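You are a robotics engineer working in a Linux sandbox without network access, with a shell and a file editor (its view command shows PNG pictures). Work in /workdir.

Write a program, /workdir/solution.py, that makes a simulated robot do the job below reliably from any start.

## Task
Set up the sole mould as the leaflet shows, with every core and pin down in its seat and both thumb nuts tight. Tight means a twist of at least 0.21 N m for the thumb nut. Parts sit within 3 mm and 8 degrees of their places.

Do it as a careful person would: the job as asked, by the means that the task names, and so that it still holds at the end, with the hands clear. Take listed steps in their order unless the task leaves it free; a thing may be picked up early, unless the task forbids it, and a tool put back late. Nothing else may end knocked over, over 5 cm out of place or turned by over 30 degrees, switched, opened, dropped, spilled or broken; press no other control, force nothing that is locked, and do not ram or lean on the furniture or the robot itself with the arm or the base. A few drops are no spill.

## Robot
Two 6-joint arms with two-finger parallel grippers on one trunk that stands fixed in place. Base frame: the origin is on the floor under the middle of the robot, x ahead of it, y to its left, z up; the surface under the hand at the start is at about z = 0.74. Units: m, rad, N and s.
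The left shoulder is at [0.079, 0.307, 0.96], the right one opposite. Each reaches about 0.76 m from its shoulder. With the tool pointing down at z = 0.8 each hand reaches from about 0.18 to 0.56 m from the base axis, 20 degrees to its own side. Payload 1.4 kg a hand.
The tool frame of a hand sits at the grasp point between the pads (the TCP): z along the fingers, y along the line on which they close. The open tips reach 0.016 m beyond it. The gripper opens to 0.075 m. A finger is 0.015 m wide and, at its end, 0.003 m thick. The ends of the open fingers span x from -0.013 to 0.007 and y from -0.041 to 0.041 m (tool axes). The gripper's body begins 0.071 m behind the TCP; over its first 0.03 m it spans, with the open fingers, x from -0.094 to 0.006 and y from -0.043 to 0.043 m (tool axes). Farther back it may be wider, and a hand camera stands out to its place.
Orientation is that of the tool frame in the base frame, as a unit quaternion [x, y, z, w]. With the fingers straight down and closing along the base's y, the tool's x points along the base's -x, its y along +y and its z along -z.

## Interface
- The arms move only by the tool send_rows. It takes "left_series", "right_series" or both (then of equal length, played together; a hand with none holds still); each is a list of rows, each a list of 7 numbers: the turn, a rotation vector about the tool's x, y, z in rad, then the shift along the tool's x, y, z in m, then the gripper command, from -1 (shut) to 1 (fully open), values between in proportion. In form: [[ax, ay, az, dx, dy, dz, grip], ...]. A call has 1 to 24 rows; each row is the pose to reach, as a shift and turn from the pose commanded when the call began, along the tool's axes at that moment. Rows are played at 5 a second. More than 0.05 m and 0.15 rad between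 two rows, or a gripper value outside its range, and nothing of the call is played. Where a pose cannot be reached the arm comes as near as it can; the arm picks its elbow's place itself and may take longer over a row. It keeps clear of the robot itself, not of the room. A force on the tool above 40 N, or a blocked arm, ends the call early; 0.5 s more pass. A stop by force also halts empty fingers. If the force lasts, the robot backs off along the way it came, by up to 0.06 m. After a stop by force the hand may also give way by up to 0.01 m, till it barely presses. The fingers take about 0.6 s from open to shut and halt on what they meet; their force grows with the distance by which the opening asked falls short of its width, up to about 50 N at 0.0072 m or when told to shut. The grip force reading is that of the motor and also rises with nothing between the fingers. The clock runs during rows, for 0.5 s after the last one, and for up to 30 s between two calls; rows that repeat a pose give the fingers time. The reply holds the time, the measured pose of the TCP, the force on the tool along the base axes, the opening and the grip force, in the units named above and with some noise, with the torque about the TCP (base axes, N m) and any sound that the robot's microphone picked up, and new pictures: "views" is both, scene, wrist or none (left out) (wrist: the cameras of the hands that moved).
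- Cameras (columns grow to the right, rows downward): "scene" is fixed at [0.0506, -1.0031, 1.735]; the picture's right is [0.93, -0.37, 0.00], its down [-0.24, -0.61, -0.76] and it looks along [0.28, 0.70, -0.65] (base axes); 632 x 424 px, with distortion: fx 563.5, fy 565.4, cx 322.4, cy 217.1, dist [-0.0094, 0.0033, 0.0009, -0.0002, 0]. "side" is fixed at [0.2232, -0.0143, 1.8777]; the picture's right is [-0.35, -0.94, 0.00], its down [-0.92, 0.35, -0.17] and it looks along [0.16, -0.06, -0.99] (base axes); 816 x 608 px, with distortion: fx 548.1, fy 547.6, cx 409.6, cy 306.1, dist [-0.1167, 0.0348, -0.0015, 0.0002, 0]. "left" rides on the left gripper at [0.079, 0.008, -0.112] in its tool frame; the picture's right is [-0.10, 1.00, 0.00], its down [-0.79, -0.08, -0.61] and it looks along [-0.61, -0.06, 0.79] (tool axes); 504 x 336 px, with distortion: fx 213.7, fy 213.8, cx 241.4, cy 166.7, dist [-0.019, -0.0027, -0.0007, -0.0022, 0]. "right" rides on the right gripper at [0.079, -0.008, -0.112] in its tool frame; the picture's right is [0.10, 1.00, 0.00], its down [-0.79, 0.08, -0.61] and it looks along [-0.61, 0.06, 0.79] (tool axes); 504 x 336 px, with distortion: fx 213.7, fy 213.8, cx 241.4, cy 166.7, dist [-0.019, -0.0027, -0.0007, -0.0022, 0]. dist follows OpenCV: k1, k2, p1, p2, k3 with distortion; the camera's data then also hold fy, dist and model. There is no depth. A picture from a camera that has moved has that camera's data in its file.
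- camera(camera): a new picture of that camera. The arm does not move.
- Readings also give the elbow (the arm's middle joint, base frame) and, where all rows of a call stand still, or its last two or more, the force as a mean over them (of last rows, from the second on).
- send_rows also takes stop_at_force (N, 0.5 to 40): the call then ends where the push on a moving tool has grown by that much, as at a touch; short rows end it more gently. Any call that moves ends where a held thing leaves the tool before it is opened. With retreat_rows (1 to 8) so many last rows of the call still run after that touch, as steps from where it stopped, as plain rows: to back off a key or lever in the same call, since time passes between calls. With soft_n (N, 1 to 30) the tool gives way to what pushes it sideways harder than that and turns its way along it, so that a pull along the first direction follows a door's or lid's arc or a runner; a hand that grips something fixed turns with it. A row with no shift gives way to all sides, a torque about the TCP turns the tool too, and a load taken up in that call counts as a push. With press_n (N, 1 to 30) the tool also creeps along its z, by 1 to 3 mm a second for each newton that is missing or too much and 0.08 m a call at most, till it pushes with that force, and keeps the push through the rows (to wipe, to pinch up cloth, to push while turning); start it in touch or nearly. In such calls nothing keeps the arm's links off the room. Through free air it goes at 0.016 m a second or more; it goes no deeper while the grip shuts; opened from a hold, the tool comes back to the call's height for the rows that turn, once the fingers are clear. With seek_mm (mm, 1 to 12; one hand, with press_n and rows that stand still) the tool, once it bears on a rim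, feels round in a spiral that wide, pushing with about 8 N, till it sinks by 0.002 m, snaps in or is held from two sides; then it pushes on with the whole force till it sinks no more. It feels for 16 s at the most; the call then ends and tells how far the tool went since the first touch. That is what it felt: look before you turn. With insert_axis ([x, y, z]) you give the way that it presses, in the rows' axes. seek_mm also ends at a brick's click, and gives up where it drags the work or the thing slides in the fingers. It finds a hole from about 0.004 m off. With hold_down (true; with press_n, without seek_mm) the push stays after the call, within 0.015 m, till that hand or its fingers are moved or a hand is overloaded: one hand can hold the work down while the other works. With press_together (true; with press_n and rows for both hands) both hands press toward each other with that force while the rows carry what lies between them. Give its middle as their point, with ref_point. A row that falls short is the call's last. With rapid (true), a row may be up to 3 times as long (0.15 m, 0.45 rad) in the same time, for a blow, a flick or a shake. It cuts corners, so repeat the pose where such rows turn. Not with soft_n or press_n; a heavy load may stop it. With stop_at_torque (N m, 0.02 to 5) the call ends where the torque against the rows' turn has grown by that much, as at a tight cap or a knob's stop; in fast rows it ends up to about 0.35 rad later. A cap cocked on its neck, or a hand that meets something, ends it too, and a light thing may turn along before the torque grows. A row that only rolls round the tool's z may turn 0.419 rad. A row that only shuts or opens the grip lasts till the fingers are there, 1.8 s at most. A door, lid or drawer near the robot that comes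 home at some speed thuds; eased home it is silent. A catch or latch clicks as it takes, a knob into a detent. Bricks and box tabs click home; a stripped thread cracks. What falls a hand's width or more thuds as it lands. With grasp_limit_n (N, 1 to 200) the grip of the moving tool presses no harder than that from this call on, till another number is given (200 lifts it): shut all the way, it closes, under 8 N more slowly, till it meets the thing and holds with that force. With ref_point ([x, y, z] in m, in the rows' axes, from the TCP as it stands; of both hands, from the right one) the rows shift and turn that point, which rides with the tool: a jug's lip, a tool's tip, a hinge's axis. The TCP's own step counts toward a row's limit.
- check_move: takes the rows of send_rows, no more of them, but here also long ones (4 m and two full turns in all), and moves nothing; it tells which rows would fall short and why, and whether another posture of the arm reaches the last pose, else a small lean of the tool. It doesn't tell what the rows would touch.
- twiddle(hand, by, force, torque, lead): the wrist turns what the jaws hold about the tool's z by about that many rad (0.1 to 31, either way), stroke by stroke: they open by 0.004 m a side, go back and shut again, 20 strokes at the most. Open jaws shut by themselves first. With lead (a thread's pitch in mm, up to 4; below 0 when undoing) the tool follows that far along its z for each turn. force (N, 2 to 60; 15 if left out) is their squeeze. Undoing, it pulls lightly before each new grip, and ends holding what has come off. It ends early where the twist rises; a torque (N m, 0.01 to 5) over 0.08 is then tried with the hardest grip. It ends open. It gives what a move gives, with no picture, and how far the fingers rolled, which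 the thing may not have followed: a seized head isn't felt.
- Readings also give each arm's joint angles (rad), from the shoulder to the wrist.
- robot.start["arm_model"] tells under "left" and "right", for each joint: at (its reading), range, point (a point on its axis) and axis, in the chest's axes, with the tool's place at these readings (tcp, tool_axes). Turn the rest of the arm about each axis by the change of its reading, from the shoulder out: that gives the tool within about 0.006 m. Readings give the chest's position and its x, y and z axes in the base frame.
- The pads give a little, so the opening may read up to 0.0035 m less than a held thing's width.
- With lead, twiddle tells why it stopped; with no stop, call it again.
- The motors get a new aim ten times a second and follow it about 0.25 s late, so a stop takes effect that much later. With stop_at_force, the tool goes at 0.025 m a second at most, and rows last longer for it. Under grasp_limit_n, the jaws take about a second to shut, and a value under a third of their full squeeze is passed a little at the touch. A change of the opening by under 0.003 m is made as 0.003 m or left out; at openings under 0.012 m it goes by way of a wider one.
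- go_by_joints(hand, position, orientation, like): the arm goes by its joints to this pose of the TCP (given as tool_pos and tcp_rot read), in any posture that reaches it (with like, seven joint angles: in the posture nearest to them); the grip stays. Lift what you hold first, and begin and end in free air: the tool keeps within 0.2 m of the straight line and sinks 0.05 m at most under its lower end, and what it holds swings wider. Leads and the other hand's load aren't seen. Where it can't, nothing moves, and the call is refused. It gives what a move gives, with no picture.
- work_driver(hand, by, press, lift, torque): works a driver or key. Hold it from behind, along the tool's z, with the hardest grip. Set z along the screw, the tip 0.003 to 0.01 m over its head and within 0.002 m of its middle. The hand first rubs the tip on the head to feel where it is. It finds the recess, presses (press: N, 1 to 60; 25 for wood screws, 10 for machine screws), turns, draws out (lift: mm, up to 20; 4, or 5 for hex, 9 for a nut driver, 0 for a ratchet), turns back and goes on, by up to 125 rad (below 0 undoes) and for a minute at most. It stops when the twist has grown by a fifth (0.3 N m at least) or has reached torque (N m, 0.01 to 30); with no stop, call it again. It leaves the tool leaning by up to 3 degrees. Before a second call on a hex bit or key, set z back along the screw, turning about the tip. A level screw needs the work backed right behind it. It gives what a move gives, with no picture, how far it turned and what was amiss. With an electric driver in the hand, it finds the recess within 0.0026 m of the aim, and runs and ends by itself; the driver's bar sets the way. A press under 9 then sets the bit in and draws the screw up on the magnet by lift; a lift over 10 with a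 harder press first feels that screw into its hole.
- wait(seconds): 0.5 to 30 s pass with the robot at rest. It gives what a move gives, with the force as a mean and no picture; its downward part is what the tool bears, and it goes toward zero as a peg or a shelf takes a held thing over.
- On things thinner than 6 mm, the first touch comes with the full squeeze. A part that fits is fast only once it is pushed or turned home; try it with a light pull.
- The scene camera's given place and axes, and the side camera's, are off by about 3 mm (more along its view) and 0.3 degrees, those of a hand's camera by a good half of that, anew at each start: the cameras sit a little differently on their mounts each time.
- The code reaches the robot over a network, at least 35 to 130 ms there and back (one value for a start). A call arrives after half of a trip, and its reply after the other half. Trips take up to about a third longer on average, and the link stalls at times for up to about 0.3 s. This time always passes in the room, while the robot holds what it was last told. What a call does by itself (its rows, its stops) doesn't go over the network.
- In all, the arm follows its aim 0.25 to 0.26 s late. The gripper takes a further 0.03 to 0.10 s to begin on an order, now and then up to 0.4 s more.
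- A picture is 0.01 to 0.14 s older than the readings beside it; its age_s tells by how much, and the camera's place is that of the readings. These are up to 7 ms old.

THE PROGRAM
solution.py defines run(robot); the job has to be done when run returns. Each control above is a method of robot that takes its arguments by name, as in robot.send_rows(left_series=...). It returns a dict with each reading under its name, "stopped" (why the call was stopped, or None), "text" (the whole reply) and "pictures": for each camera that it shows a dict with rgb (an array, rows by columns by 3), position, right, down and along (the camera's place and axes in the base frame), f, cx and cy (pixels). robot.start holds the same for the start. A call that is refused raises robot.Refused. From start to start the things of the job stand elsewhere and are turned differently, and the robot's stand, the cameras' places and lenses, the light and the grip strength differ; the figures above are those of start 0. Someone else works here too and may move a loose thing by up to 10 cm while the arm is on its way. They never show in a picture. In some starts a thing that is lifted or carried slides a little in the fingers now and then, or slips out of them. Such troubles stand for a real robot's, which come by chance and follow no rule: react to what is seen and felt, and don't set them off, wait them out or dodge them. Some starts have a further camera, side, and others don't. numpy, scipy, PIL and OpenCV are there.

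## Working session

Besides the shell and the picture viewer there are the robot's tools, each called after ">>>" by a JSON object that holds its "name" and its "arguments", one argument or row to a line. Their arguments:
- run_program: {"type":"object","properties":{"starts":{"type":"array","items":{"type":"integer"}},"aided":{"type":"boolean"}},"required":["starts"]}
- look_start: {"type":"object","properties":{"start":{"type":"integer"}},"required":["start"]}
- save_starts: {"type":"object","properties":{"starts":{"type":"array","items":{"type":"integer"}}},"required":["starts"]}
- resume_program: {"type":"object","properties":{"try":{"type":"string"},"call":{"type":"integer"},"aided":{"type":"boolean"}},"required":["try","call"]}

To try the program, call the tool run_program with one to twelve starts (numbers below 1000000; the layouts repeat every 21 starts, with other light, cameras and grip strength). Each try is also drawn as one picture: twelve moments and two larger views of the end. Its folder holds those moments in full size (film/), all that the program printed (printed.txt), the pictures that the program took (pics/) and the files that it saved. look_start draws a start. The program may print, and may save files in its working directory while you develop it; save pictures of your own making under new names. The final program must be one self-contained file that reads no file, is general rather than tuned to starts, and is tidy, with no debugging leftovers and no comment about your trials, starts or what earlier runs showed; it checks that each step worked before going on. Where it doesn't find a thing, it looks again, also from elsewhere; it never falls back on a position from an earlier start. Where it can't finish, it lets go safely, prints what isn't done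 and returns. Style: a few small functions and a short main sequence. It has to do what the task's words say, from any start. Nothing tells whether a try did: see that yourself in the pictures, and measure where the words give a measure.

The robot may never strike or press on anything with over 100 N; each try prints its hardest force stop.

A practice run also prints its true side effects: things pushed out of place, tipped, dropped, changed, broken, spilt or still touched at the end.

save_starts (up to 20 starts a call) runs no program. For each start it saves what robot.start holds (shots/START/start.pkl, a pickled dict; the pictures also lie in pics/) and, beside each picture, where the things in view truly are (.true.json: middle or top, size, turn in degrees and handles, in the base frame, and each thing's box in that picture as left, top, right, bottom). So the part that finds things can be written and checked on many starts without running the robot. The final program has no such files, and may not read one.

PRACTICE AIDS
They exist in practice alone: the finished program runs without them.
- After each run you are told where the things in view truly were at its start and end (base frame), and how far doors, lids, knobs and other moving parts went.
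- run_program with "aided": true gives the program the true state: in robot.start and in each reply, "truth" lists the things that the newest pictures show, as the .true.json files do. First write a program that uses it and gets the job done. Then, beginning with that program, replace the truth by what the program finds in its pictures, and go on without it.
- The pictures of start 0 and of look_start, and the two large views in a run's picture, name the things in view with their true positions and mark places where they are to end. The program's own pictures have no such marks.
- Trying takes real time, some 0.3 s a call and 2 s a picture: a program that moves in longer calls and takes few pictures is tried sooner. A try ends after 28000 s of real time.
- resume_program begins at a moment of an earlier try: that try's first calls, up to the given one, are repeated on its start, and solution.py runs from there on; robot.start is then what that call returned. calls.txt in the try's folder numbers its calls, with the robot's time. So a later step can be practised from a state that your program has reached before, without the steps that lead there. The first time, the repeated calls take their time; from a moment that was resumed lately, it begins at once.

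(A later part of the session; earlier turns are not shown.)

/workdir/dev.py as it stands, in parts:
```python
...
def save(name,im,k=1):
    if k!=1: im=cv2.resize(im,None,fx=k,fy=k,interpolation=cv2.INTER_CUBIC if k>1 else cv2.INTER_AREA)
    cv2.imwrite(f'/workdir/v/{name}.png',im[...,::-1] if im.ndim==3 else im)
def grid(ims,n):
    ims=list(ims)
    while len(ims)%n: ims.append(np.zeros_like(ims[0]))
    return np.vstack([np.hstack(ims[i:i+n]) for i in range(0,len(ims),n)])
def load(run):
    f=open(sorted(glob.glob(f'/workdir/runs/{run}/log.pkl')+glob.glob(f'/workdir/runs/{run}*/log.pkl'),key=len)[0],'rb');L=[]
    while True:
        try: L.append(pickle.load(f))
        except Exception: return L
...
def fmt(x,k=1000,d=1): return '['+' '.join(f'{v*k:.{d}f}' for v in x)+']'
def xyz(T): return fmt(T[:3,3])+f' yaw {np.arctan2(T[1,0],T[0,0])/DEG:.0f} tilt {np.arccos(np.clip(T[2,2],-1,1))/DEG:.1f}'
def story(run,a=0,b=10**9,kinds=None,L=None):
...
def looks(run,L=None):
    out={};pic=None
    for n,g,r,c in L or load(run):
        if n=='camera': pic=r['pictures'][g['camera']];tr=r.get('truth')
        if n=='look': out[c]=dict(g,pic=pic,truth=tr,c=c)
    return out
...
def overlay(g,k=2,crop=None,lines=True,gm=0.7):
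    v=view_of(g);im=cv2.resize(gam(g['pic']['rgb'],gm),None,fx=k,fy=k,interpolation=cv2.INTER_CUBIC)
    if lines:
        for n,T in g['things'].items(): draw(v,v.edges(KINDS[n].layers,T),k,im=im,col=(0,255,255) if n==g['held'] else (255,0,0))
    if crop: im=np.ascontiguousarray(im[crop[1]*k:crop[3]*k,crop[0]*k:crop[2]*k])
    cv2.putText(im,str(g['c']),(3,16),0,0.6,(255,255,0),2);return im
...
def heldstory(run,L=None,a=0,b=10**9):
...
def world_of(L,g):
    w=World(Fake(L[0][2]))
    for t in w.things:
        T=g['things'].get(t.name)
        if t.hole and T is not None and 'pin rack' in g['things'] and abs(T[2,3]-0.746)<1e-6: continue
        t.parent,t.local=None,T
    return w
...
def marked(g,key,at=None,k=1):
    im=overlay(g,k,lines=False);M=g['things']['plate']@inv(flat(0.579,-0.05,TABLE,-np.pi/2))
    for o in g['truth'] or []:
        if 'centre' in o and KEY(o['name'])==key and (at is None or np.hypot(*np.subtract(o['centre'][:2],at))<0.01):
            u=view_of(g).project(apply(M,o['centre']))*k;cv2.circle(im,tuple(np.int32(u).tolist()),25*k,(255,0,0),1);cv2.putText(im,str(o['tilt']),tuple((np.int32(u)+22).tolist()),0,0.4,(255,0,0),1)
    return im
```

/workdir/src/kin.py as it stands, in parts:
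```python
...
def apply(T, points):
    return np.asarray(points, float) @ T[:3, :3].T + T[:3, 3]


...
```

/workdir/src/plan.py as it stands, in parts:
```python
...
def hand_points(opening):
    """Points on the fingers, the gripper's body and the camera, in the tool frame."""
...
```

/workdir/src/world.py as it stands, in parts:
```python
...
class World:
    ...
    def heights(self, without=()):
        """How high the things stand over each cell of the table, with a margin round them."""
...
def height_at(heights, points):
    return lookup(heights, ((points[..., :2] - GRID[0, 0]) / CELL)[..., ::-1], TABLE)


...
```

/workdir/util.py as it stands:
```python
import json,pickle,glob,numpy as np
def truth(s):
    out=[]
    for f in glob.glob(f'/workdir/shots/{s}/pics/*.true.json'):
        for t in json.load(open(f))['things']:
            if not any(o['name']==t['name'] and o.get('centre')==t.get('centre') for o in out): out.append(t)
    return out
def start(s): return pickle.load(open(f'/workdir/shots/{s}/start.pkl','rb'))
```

View /workdir/v/a.png

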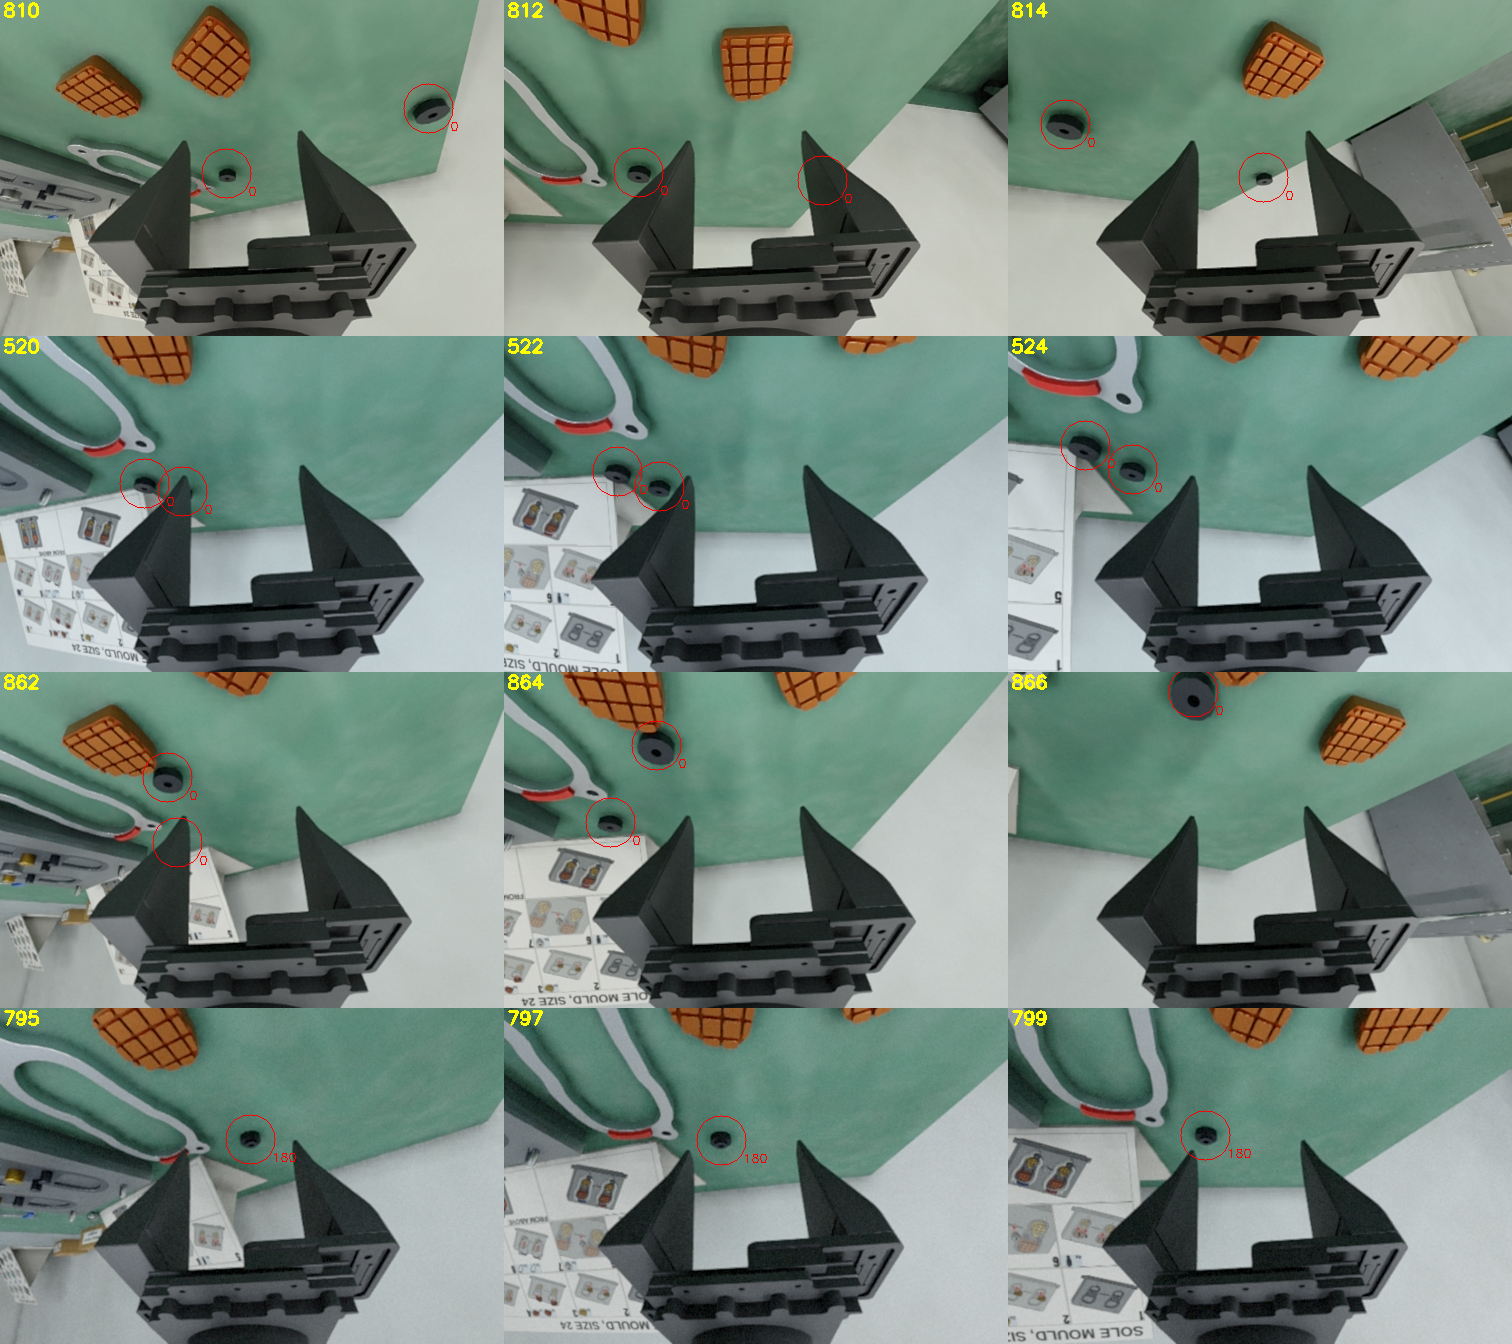

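```bash
cd /workdir; python3 - <<'E'
exec(open('dev.py').read())
L=load('021_start64');LK=looks('',L)
ims=[overlay(LK[c],1) for c in (648,651,668)]
def lowest(L,g):
    w=world_of(L,g);p=next(t for t in w.parts if t.name==g['held']);h=w.heights([p]);P=apply(g['tool'],hand_points(round(g['opening'],3)));d=P[:,2]-height_at(h,P);k=np.argsort(d)[:1]
    b=np.flatnonzero(hand_points(round(g['opening'],3))[:,2]<-0.046);j=b[np.argmin(d[b])]
    print(g['c'],'tool',xyz(g['tool']),'q',fmt(g['q'],1,2),'min',fmt(d[k]),'body',fmt(d[[j]]),fmt(hand_points(round(g['opening'],3))[j],1000,0),fmt(P[j],1000,0))
for c in (648,651,668): lowest(L,LK[c])
L=load('021_start52');LK=looks('',L)
story('',107,124,'took trim lowered pushed trouble',L);heldstory('',L,104,146)
cs=[k for k in LK if k>=112][0:9:4]
ims+=[overlay(LK[c],1) for c in cs]
for c in cs: lowest(L,LK[c])
save('a',grid(ims,3))
E
```

```text
648 tool [481.6 -475.6 795.2] yaw 54 tilt 134.0 q [-0.73 1.00 -0.13 0.79 0.76 1.47] min [21.0] body [21.0] [-94 35 -48] [451 -577 761]
651 tool [487.3 -476.2 791.0] yaw 54 tilt 131.7 q [-0.74 1.04 -0.16 0.78 0.80 1.47] min [12.8] body [12.8] [-94 -35 -48] [401 -535 753]
668 tool [493.8 -476.8 787.8] yaw 54 tilt 128.4 q [-0.73 1.09 -0.21 0.79 0.86 1.46] min [4.1] body [4.1] [-94 -35 -48] [408 -534 744]
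107 took thing=right size stamp local=[-18.8 -0.0 27.4] yaw -80 tilt 133.7
114 trim error=[-2.6 -6.9 -12.3 -50.6 27.3 12.6]
116 trim error=[-2.8 -6.8 -11.9 -48.5 27.7 13.9]
118 trim error=[-3.0 -6.7 -12.0 -48.6 28.7 14.9]
120 trim error=[-3.1 -6.5 -12.0 -48.3 29.5 15.5]
122 trim error=[-3.3 -6.4 -11.9 -50.1 26.7 18.4]
124 trim error=[-3.2 -6.2 -12.0 -51.4 26.9 20.2]

right size stamp: 109 [1.8 -0.7 0.1] t91/91 | 114 [1.1 -0.2 -1.8] t3/3 | 
112 tool [358.5 -453.6 849.2] yaw 50 tilt 134.1 q [-0.94 0.58 0.42 0.77 0.77 1.24] min [75.0] body [75.0] [-94 -35 -48] [267 -507 815]
120 tool [362.5 -450.4 809.0] yaw 48 tilt 130.5 q [-0.94 0.73 0.42 0.64 0.82 1.24] min [28.5] body [28.5] [-94 35 -48] [323 -547 769]
128 tool [362.9 -451.0 808.9] yaw 47 tilt 130.4 q [-0.94 0.73 0.42 0.64 0.82 1.24] min [28.3] body [28.3] [-94 35 -48] [323 -547 768]
```

View /workdir/v/a.png

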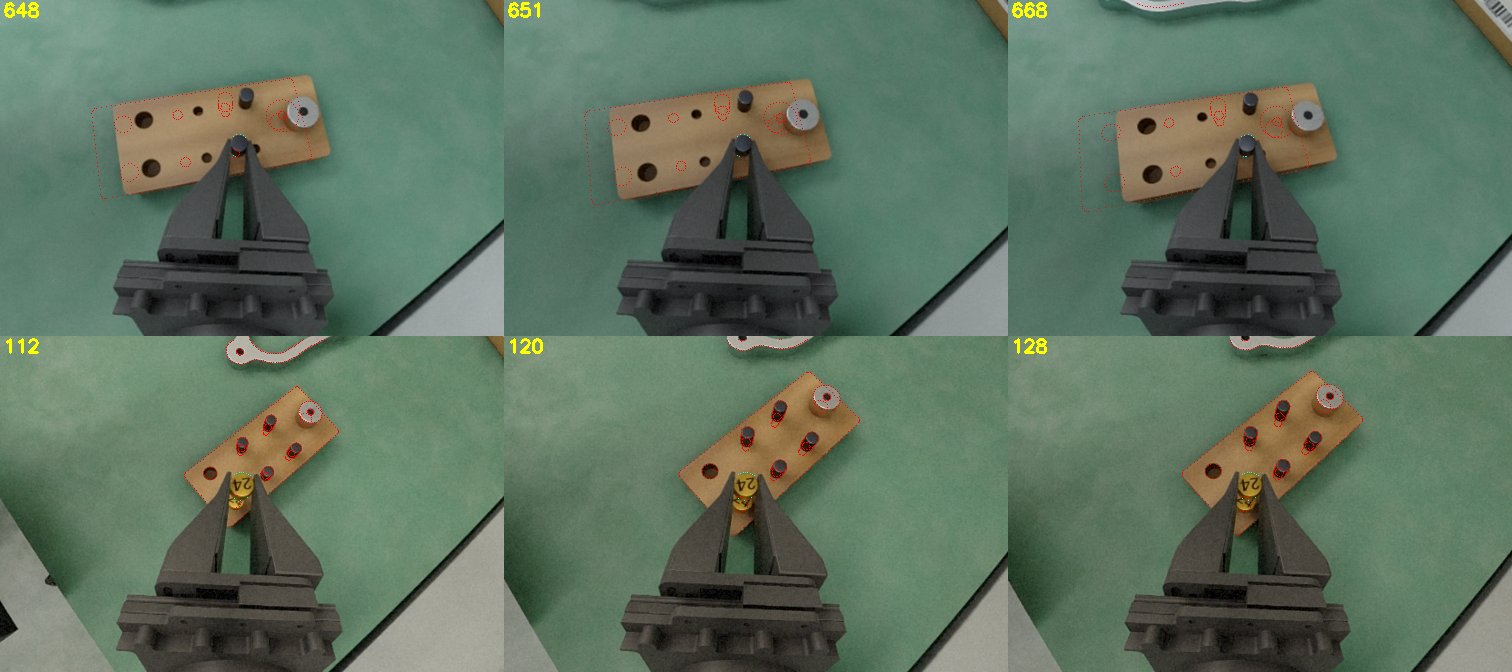

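```bash
cd /workdir; python3 - <<'E'
exec(open('dev.py').read())
ims=[]
for run,cs,key in (('021_start43',(59,63),'stamp'),('021_start52',(65,),'stamp'),('021_start56',(374,376,378),'bush'),('021_start61',(415,421,423),'bush'),('021_start50',(599,601,603),'bush')):
    L=load(run);LK=looks('',L)
    for c in cs:
        c=min(LK,key=lambda k:abs(k-c));ims.append(marked(LK[c],key))
    if '61' in run: story('',415,425,'trim state trouble',L)
    if '50' in run:
        best={}
        for n,g,r,c in L:
            if n=='option' and 590<c<640:
                ev=((g['scores']+0.1)*g['lengths']*1000)
                if c not in best or ev.sum()>best[c][0]: best[c]=(ev.sum(),g)
        for c,(e,g) in list(best.items()): print('  ',c,f'{e:.0f}',xyz(g['T']),fmt(g['scores'],100,0),fmt(g['lengths'],1000,0))
save('a',grid(ims,3))
E
```

```text
416 state r [588.0 -453.1 842.4] q [-365 1086 -827 994 95 597] lag [-9 34 -10 -18 24 20] 43.9
418 state r [582.1 -450.6 810.3] q [-366 1090 -712 894 97 608] lag [-6 1 14 -29 18 17] 43.9
420 state r [583.4 -450.3 783.9] q [-367 1119 -656 805 96 620] lag [-8 35 19 -30 1 16] 43.9
421 trim error=[0.3 -3.3 -0.5 -0.5 -9.1 -10.7]
422 state r [588.4 -457.1 790.4] q [-371 1117 -679 806 96 627] lag [3 8 11 3 -1 -4] 43.9
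423 trim error=[-4.5 4.4 -7.1 5.4 12.0 1.5]
424 state r [587.6 -454.6 786.5] q [-368 1113 -655 787 97 630] lag [-1 11 -25 23 -0 -0] 43.9
425 trouble thing=sprue bush text=it is not where it was
   603 19 [360.0 13.1 753.0] yaw -14 tilt 90.0 [2 -3 -3] [72 67 75]
   609 16 [687.3 89.2 760.0] yaw 54 tilt 0.0 [-45 -45 8] [0 0 90]
   615 13 [351.5 -18.3 737.6] yaw 151 tilt 40.0 [-45 8 -45] [0 74 0]
   623 25 [507.1 -336.7 753.0] yaw 55 tilt 90.0 [-45 33 -45] [0 58 0]
   629 28 [451.7 -275.1 737.6] yaw -91 tilt 40.0 [-1 7 4] [103 90 18]
   635 27 [621.7 -265.6 740.0] yaw 0 tilt 0.0 [3 -3 -3] [113 70 108]
```

View /workdir/v/a.png

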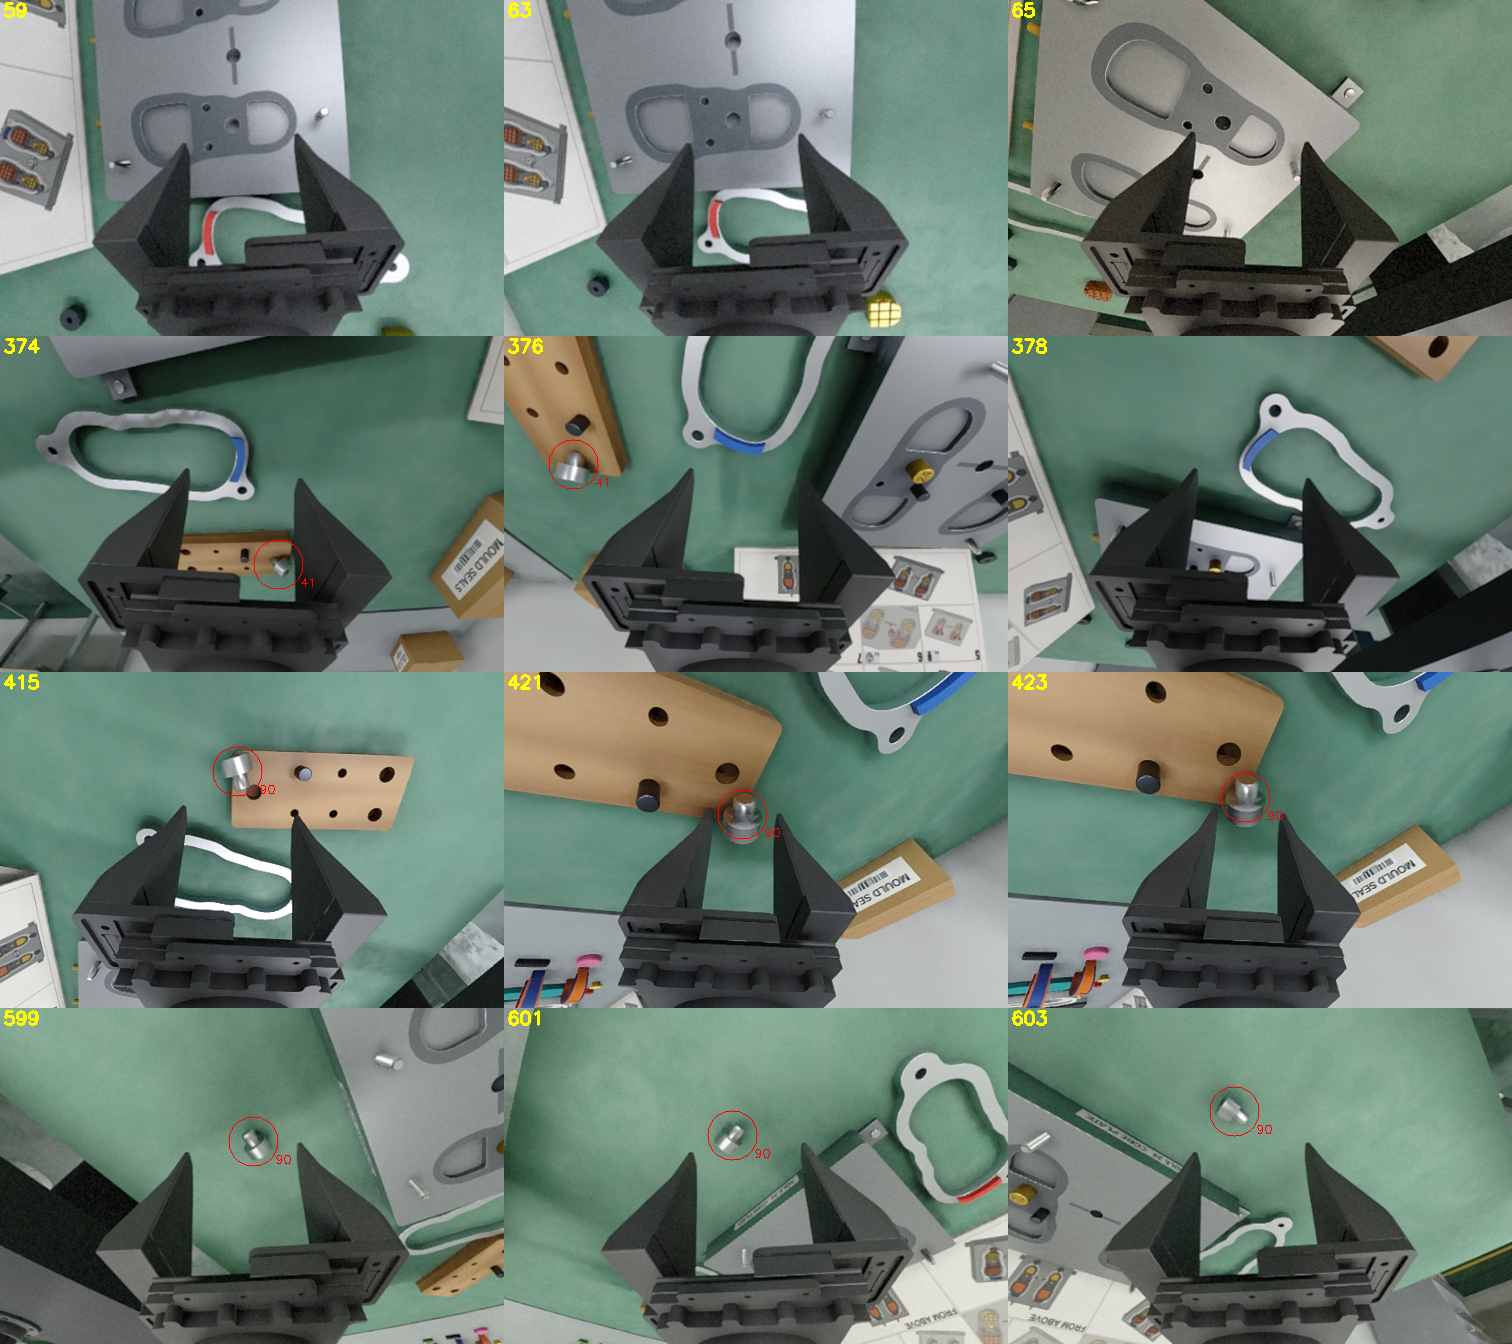

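```bash
cd /workdir; wc -l src/*.py; cat src/world.py
```

```text
  182 src/arm.py
  560 src/job.py
  155 src/kin.py
   39 src/log.py
  148 src/plan.py
  179 src/shapes.py
  247 src/vision.py
  273 src/world.py
 1783 total


# ---------------------------------------------------------------- what lies where

FLOORS = TABLE + np.array([0, RACK.layers[0].top, PLATE_TOP])
TURNS = np.arange(0, 360, 15) * DEG
PLANAR = np.eye(6)[:, [0, 1, 5]]
SCATTER = np.diag(np.repeat([0.0006, 0.002], 3) ** 2)
ARM_DOUBT = np.r_[7, 10, 10, [30] * 3, [12] * 12, 7, 7, 2, 6, 6, [0.7] * 3, [2] * 3, [1] * 6, [0.6] * 3, [2] * 3] / 1000


@dataclass(eq=False)
class Thing:
    """A part or its seat, placed relative to a parent: the plate, the rack, an arm, or None for the table."""
    name: str
    kind: Kind
    parent: object = None
    local: np.ndarray = None
    hole: object = None         # its seat in the rack
    slots: np.ndarray = None    # its unknowns in the filter
    handled: bool = False       # it has been touched, so it may have fallen
    last: np.ndarray = None     # where it was lost

    @property
    def known(self):
        return self.local is not None and getattr(self.parent, "known", True)

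    @property
    def T(self):
        return self.local if self.parent is None else self.parent.T @ self.local

    @property
    def place(self):
        return self.T[:3, 3]

    @property
    def body(self):
        """Points on both rims of its main layer."""
        layer = self.kind.layers[0]
        return apply(self.T, np.vstack([lifted(layer.outlines[0], z) for z in (layer.bottom, layer.top)]))

    def lose(self):
        self.last, self.parent, self.local = self.place, None, None


def list_seats(plate, rack):
    """The seats on the plate, in the leaflet's order."""
    def seat(name, kind, x, y, sunk, racked=None):
        hole = racked and Thing(name, kind, rack, flat(*np.divide(racked, 1000), 0.006))
        return Thing(name, kind, plate, flat(x / 1000, y / 1000, PLATE_TOP - sunk), hole)

    def handed(kind, side):
        return kind if side > 0 else kind.mirrored()

    sides = (("left", -1), ("right", 1))
    return [
        *(seat(f"{name} heel core", HEEL, s * SOLE_X, -53.7, HEEL.depth) for name, s in sides),
        *(seat(f"{name} toe core", handed(TOE, s), s * SOLE_X, 53, TOE.depth) for name, s in sides),
        *(seat(f"{name} size stamp", STAMP, s * SOLE_X, -18.2, STAMP.depth, (20 * s, -62)) for name, s in sides),
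        *(seat(f"{which} strap pin of the {name} sole", PIN, s * SOLE_X + 20 * k, 7.8, PIN.depth, (20 * k, 2 + 20 * s))
          for (name, s), (which, k) in product(sides, sides)),
        seat("sprue bush", BUSH, 0, -24.1, BUSH.depth, (0, 64)),
        *(seat(f"{name} ring", handed(RING, s), s * SOLE_X, 0, 0) for name, s in sides),
        *(seat(f"{name} thumb nut", NUT, s * SOLE_X, STUD_Y, NUT.depth - STUD_TOP) for name, s in sides)]


class World:
    """The things, and one Kalman filter over their places on the table and the errors of both arms."""

    def __init__(self, robot):
        self.robot = robot
        self.plate, self.rack = Thing("plate", PLATE), Thing("pin rack", RACK)
        self.seats = list_seats(self.plate, self.rack)
        self.parts = [replace(seat.hole, hole=seat.hole) if seat.hole else Thing(seat.name, seat.kind) for seat in self.seats]
        self.things = [self.plate, self.rack, *self.parts]
        self.arms = [Arm(self, hand, np.arange(len(ARM_DOUBT)) + k * len(ARM_DOUBT)) for k, hand in enumerate(SIDE)]
        for k, thing in enumerate(self.things):
            thing.slots = 2 * len(ARM_DOUBT) + 3 * k + np.arange(3)
        self.P = np.diag(np.r_[ARM_DOUBT, ARM_DOUBT, np.zeros(3 * len(self.things))] ** 2)

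    def blur(self, slots, keep, noise):
        self.P[slots] *= keep
        self.P[:, slots] *= keep
        self.P[np.ix_(slots, slots)] += noise

    def put(self, thing, T, doubt=0.005):
        """Notes that a thing lies free, about there."""
        thing.parent, thing.local = None, T
        self.blur(thing.slots, 0, np.diag([doubt, doubt, 0 if thing.kind.round and abs(T[2, 2]) > 0.9 else doubt * 5]) ** 2)

    def known(self):
        return [thing for thing in self.things if thing.known]

    def floor(self, point):
        """The height of the plate, the rack or the table at a point."""
        for thing in (self.plate, self.rack):
            slab = thing.kind.layers[0]
            if thing.known and np.all(np.abs(apply(inv(thing.T), point)[:2]) < slab.outlines[0].max(0)):
                return TABLE + slab.top
        return TABLE

    def members(self, thing):
        return [part for part in self.parts if part.parent is thing]

    def layers(self, thing):
        """The layers of a thing and of what stands in it."""
        return thing.kind.layers + [layer.shifted(part.local[:3, 3]) for part in self.members(thing) for layer in part.kind.layers]

    def edges(self, view, thing, covers):
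        """The edges of a thing and of what stands in it, without those that other things may hide."""
        found = []
        for member in self.known():
            if thing in (member, member.parent):
                others = [mask for other, mask in covers.items() if other not in (member, member.parent)]
                edges = view.edges(member.kind.layers, member.T, self.floor(member.place) * (member is not thing))
                found.append(view.outside(edges, np.max([0 * view.blocked, *others], 0)))
        return np.vstack(found)

    def covers(self, view):
        """For each thing the pixels that it covers, filled with the height up to which it may hide others."""
        return {thing: grown(view.cover(thing.kind.layers, thing.T), 2) * np.float32(thing.body[:, 2].max() + 0.0035)
                for thing in self.known()}

    def relation(self, arm, thing, scatter=1 / 16):
        """How the filter's unknowns move a thing as a hand sees it, and the spread of that motion."""
        tool, A = arm.model(arm.q, arm.play)
        H = np.zeros((6, len(self.P)))
        H[:, arm.slots], H[:, thing.slots] = -lever(thing.place - tool[:3, 3]) @ A, PLANAR
        rest = H[:, arm.slots[-6:]]
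        return H, H @ self.P @ H.T + rest @ SCATTER @ rest.T * scatter

    def correct(self, dx):
        for arm in self.arms:
            arm.errors += dx[arm.slots]
        for thing in self.known():
            if thing.parent is None:
                thing.local = twist(PLANAR @ dx[thing.slots], thing.place) @ thing.local

    def learn(self, arm, thing, fit):
        """Takes in where a hand's camera has shown a thing."""
        info, dx = fit.info / 4, np.zeros(len(self.P))
        in_tool = inv(arm.T) @ twist(fit.motion, thing.place) @ thing.T
        surprise = fit.motion @ np.linalg.solve(np.eye(6) + info @ self.relation(arm, thing)[1], info) @ fit.motion
        if surprise > 30 and thing is self.plate:
            self.blur(arm.slots[-6:], 1, SCATTER * 9)
        elif surprise > 30:
            self.put(thing, thing.T)
        note("learn", thing=thing.name, surprise=surprise, share=fit.share, length=fit.length, motion=fit.motion)  # dev
        for _ in range(2):
            H, S = self.relation(arm, thing)
            gain = self.P @ H.T @ np.linalg.solve(np.eye(6) + info @ S, info)
            step = gain @ (difference(arm.T @ in_tool, thing.T) + H @ dx) - dx
            self.correct(step)
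            dx += step
        drop = gain @ H @ self.P
        self.P -= (drop + drop.T) / 2

    def sight(self, arm, view, thing, covers):
        """Looks for a thing where it should be, and learns from it. Tells whether it is there."""
        edges, S = self.edges(view, thing, covers), self.relation(arm, thing)[1]
        at, _, size = edge_pixels(view, edges)
        enough = np.clip(0.45 * size.sum(), 40, 200)
        if size @ (lookup(view.blocked, at) == 0) < enough:
            return False
        fit = fit_edges(view, edges, thing.place, 2 * np.linalg.cholesky(S))
        if fit.share < thing.kind.match or S[3, 3] > 0.01 ** 2:
            wider = np.linalg.cholesky(self.relation(arm, thing, 16)[1])
            fit = max(fit, search_edges(view, edges, thing.place, wider), key=lambda f: f.share ** 2 * f.length)
        if fit.share < thing.kind.match or fit.length < 0.8 * enough:
            note("miss", thing=thing.name, share=fit.share, length=fit.length)  # dev
            return False
        self.learn(arm, thing, fit)
        view.T = arm.T @ arm.mount
        return True

    def look(self, arm):
        """Takes a picture with a hand and learns from it. Gives the view and the things that it confirms."""
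        view = arm.picture()
        covers = self.covers(view)
        near = [thing for thing in self.known() if thing.parent is None and covers[thing].any()
                and np.linalg.norm(thing.place - view.T[:3, 3]) < 0.5]
        seen = [thing for thing in near if self.sight(arm, view, thing, covers)]
        note("look", hand=arm.hand, tool=arm.T, cam=view.T, opening=arm.opening, seen=[t.name for t in seen], held=arm.held and arm.held.name,  # dev
             things={t.name: t.T for t in self.known()}, q=arm.q, aim=arm.aim)  # dev
        return view, seen

    def heights(self, without=()):
        """How high the things stand over each cell of the table, with a margin round them."""
        top = np.full(GRID.shape[:2], TABLE, np.float32)
        for thing in set(self.known()) - set(without):
            for layer in thing.kind.layers:
                rims = [apply(thing.T, lifted(line, layer.top)) for line in layer.outlines]
                cells = [np.int32((rim[:, :2] - GRID[0, 0]) / CELL * 8)[:, ::-1] for rim in rims]
                top = np.maximum(top, cv2.fillPoly(0 * top, cells, float(rims[0][:, 2].max()), shift=3))
        return grown(top, 1)

    def outlines(self, view):
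        """The pixels on the outlines of the known things."""
        lines = [np.int32(view.project(apply(thing.T, lifted(line, layer.top))) * 8)
                 for thing in self.known() for layer in thing.kind.layers for line in layer.outlines]
        return cv2.polylines(0 * view.blocked, lines, True, 1, 3, shift=3)

    def detect(self, view, thing, tilt, within):
        """Searches a whole picture for a thing. Gives the poses that match it, the best first."""
        heights, eye, kind, layers = self.heights([thing, *self.members(thing)]), view.T[:3, 3], thing.kind, self.layers(thing)
        near = np.hypot(np.linalg.norm(GRID - eye[:2], axis=2), eye[2] - TABLE) < within
        floors, enough, guesses = FLOORS[:1], kind.match + 0.16, []
        if thing.handled:
            near &= cv2.blur(np.float32(shows_table(view) | (heights > TABLE + 0.001)), (25, 25)) > 0.4
            floors, enough, guesses = FLOORS, kind.match - 0.15, fallen_poses(view, kind, heights, near)
        guesses += [(z, T) for z in floors for T in likely_poses(view, layers, z, near & is_floor(heights, z))]
        found, taken, spread = [], self.outlines(view), np.diag([0.005, 0.005, 0.002 + tilt / 5, tilt, tilt, 0.15])
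        for z, guess in guesses:
            score, length, T = match(view, layers, guess, spread, (z - 0.001) * kind.round, taken)
            T = pose(on_level(eye, T[:3, 3], guess[2, 3]), rot(UP * difference(T, guess)[5]) @ guess[:3, :3])
            if score > enough and is_floor(height_at(heights, apply(T, kind.middle)), z):
                found.append(((score - min(enough, kind.match)) * length, T))
                note("detect", thing=thing.name, T=T, score=score)  # dev
        return [T for _, T in sorted(found, key=lambda find: -find[0])]

    def twin_odds(self, view, thing):
        """How well a picture shows the other foot's toe core or the rack turned round, compared with the thing as noted."""
        layers, spread = self.layers(thing), np.diag([0.004, 0.004, 0.002, 0.005, 0.005, 0.15])
        twins = [match(view, [layer.mirrored() for layer in layers], thing.T @ flat(yaw=turn * DEG), spread)[0] for turn in thing.kind.twins]
        return max(twins) / max(match(view, layers, thing.T, spread)[0], 0.1) if twins else 0


def height_at(heights, points):
    return lookup(heights, ((points[..., :2] - GRID[0, 0]) / CELL)[..., ::-1], TABLE)


def is_floor(heights, z):
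    """Tells where the floor is at a level, with nothing higher than a ring on it."""
    return (heights > z - 0.001) & (heights < z + RING_TOP + 0.0005)


def is_propped(heights, point):
    """Tells whether the middle of a leaning part can be at a point: not inside a thing, nor in mid-air."""
    return height_at(-grown(-heights, 3), point) + 0.003 < point[2] < height_at(heights, point) + 0.035


def on_level(eye, point, z):
    """Where the line of sight to a point meets a height."""
    return eye + (point - eye) * (z - eye[2]) / (point[2] - eye[2])


def fallen_poses(view, kind, heights, near):
    """The floors and poses at which a part that has fallen, and may lie any way up, shows best."""
    head, eye, found = kind.layers[0], view.T[:3, 3], []
    rests = [flat(yaw=yaw) @ kind.tilted(tilt * DEG) for tilt in ((0, 40, 90, 180) if kind is BUSH else (0, 90, 180))
             for yaw in (TURNS[::2] if tilt % 180 or not kind.round else [0])]
    blob = Layer([head.outlines[0] * 1.15], 0, 0, head.ink if head.walls else COOL)
    for spot, z, rest in product(likely_poses(view, [blob], TABLE + 0.025, near, 25 if kind.round else 6), FLOORS, rests):
        offset = apply(rest, kind.middle)
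        centre = on_level(eye, spot[:3, 3], z + offset[2])
        if is_floor(height_at(heights, centre), z):
            T = pose(centre - offset) @ rest
            fit = search_edges(view, view.edges(kind.layers, T, z), centre, PLANAR * [0.004, 0.004, 0.12], 300)
            found.append(((fit.share - 0.4) * fit.length, z, twist(fit.motion, centre) @ T))
    return [find[1:] for find in sorted(found, key=lambda find: -find[0])[:30]]


def match(view, layers, T, spread, floor=0.0, taken=0):
    """Fits a part to a picture near a pose. Gives a score, the pixels of outline in view and the pose.
    A part scores less where much of it is out of sight or lies on outlines that are taken."""
    depth = T[2, 3] - floor
    for reaches in ((6, 4, 3), (3, 2, 2)):
        edges = view.edges(layers, T, T[2, 3] - depth)
        fit = fit_edges(view, edges, T[:3, 3], spread, reaches)
        T = twist(fit.motion, T[:3, 3]) @ T
    at, _, size = edge_pixels(view, edges)
    own = size @ (lookup(view.blocked | taken, at) == 0)
    return fit.share * min(1.0, own / (0.6 * size.sum() + 1e-9)), fit.length, T
```

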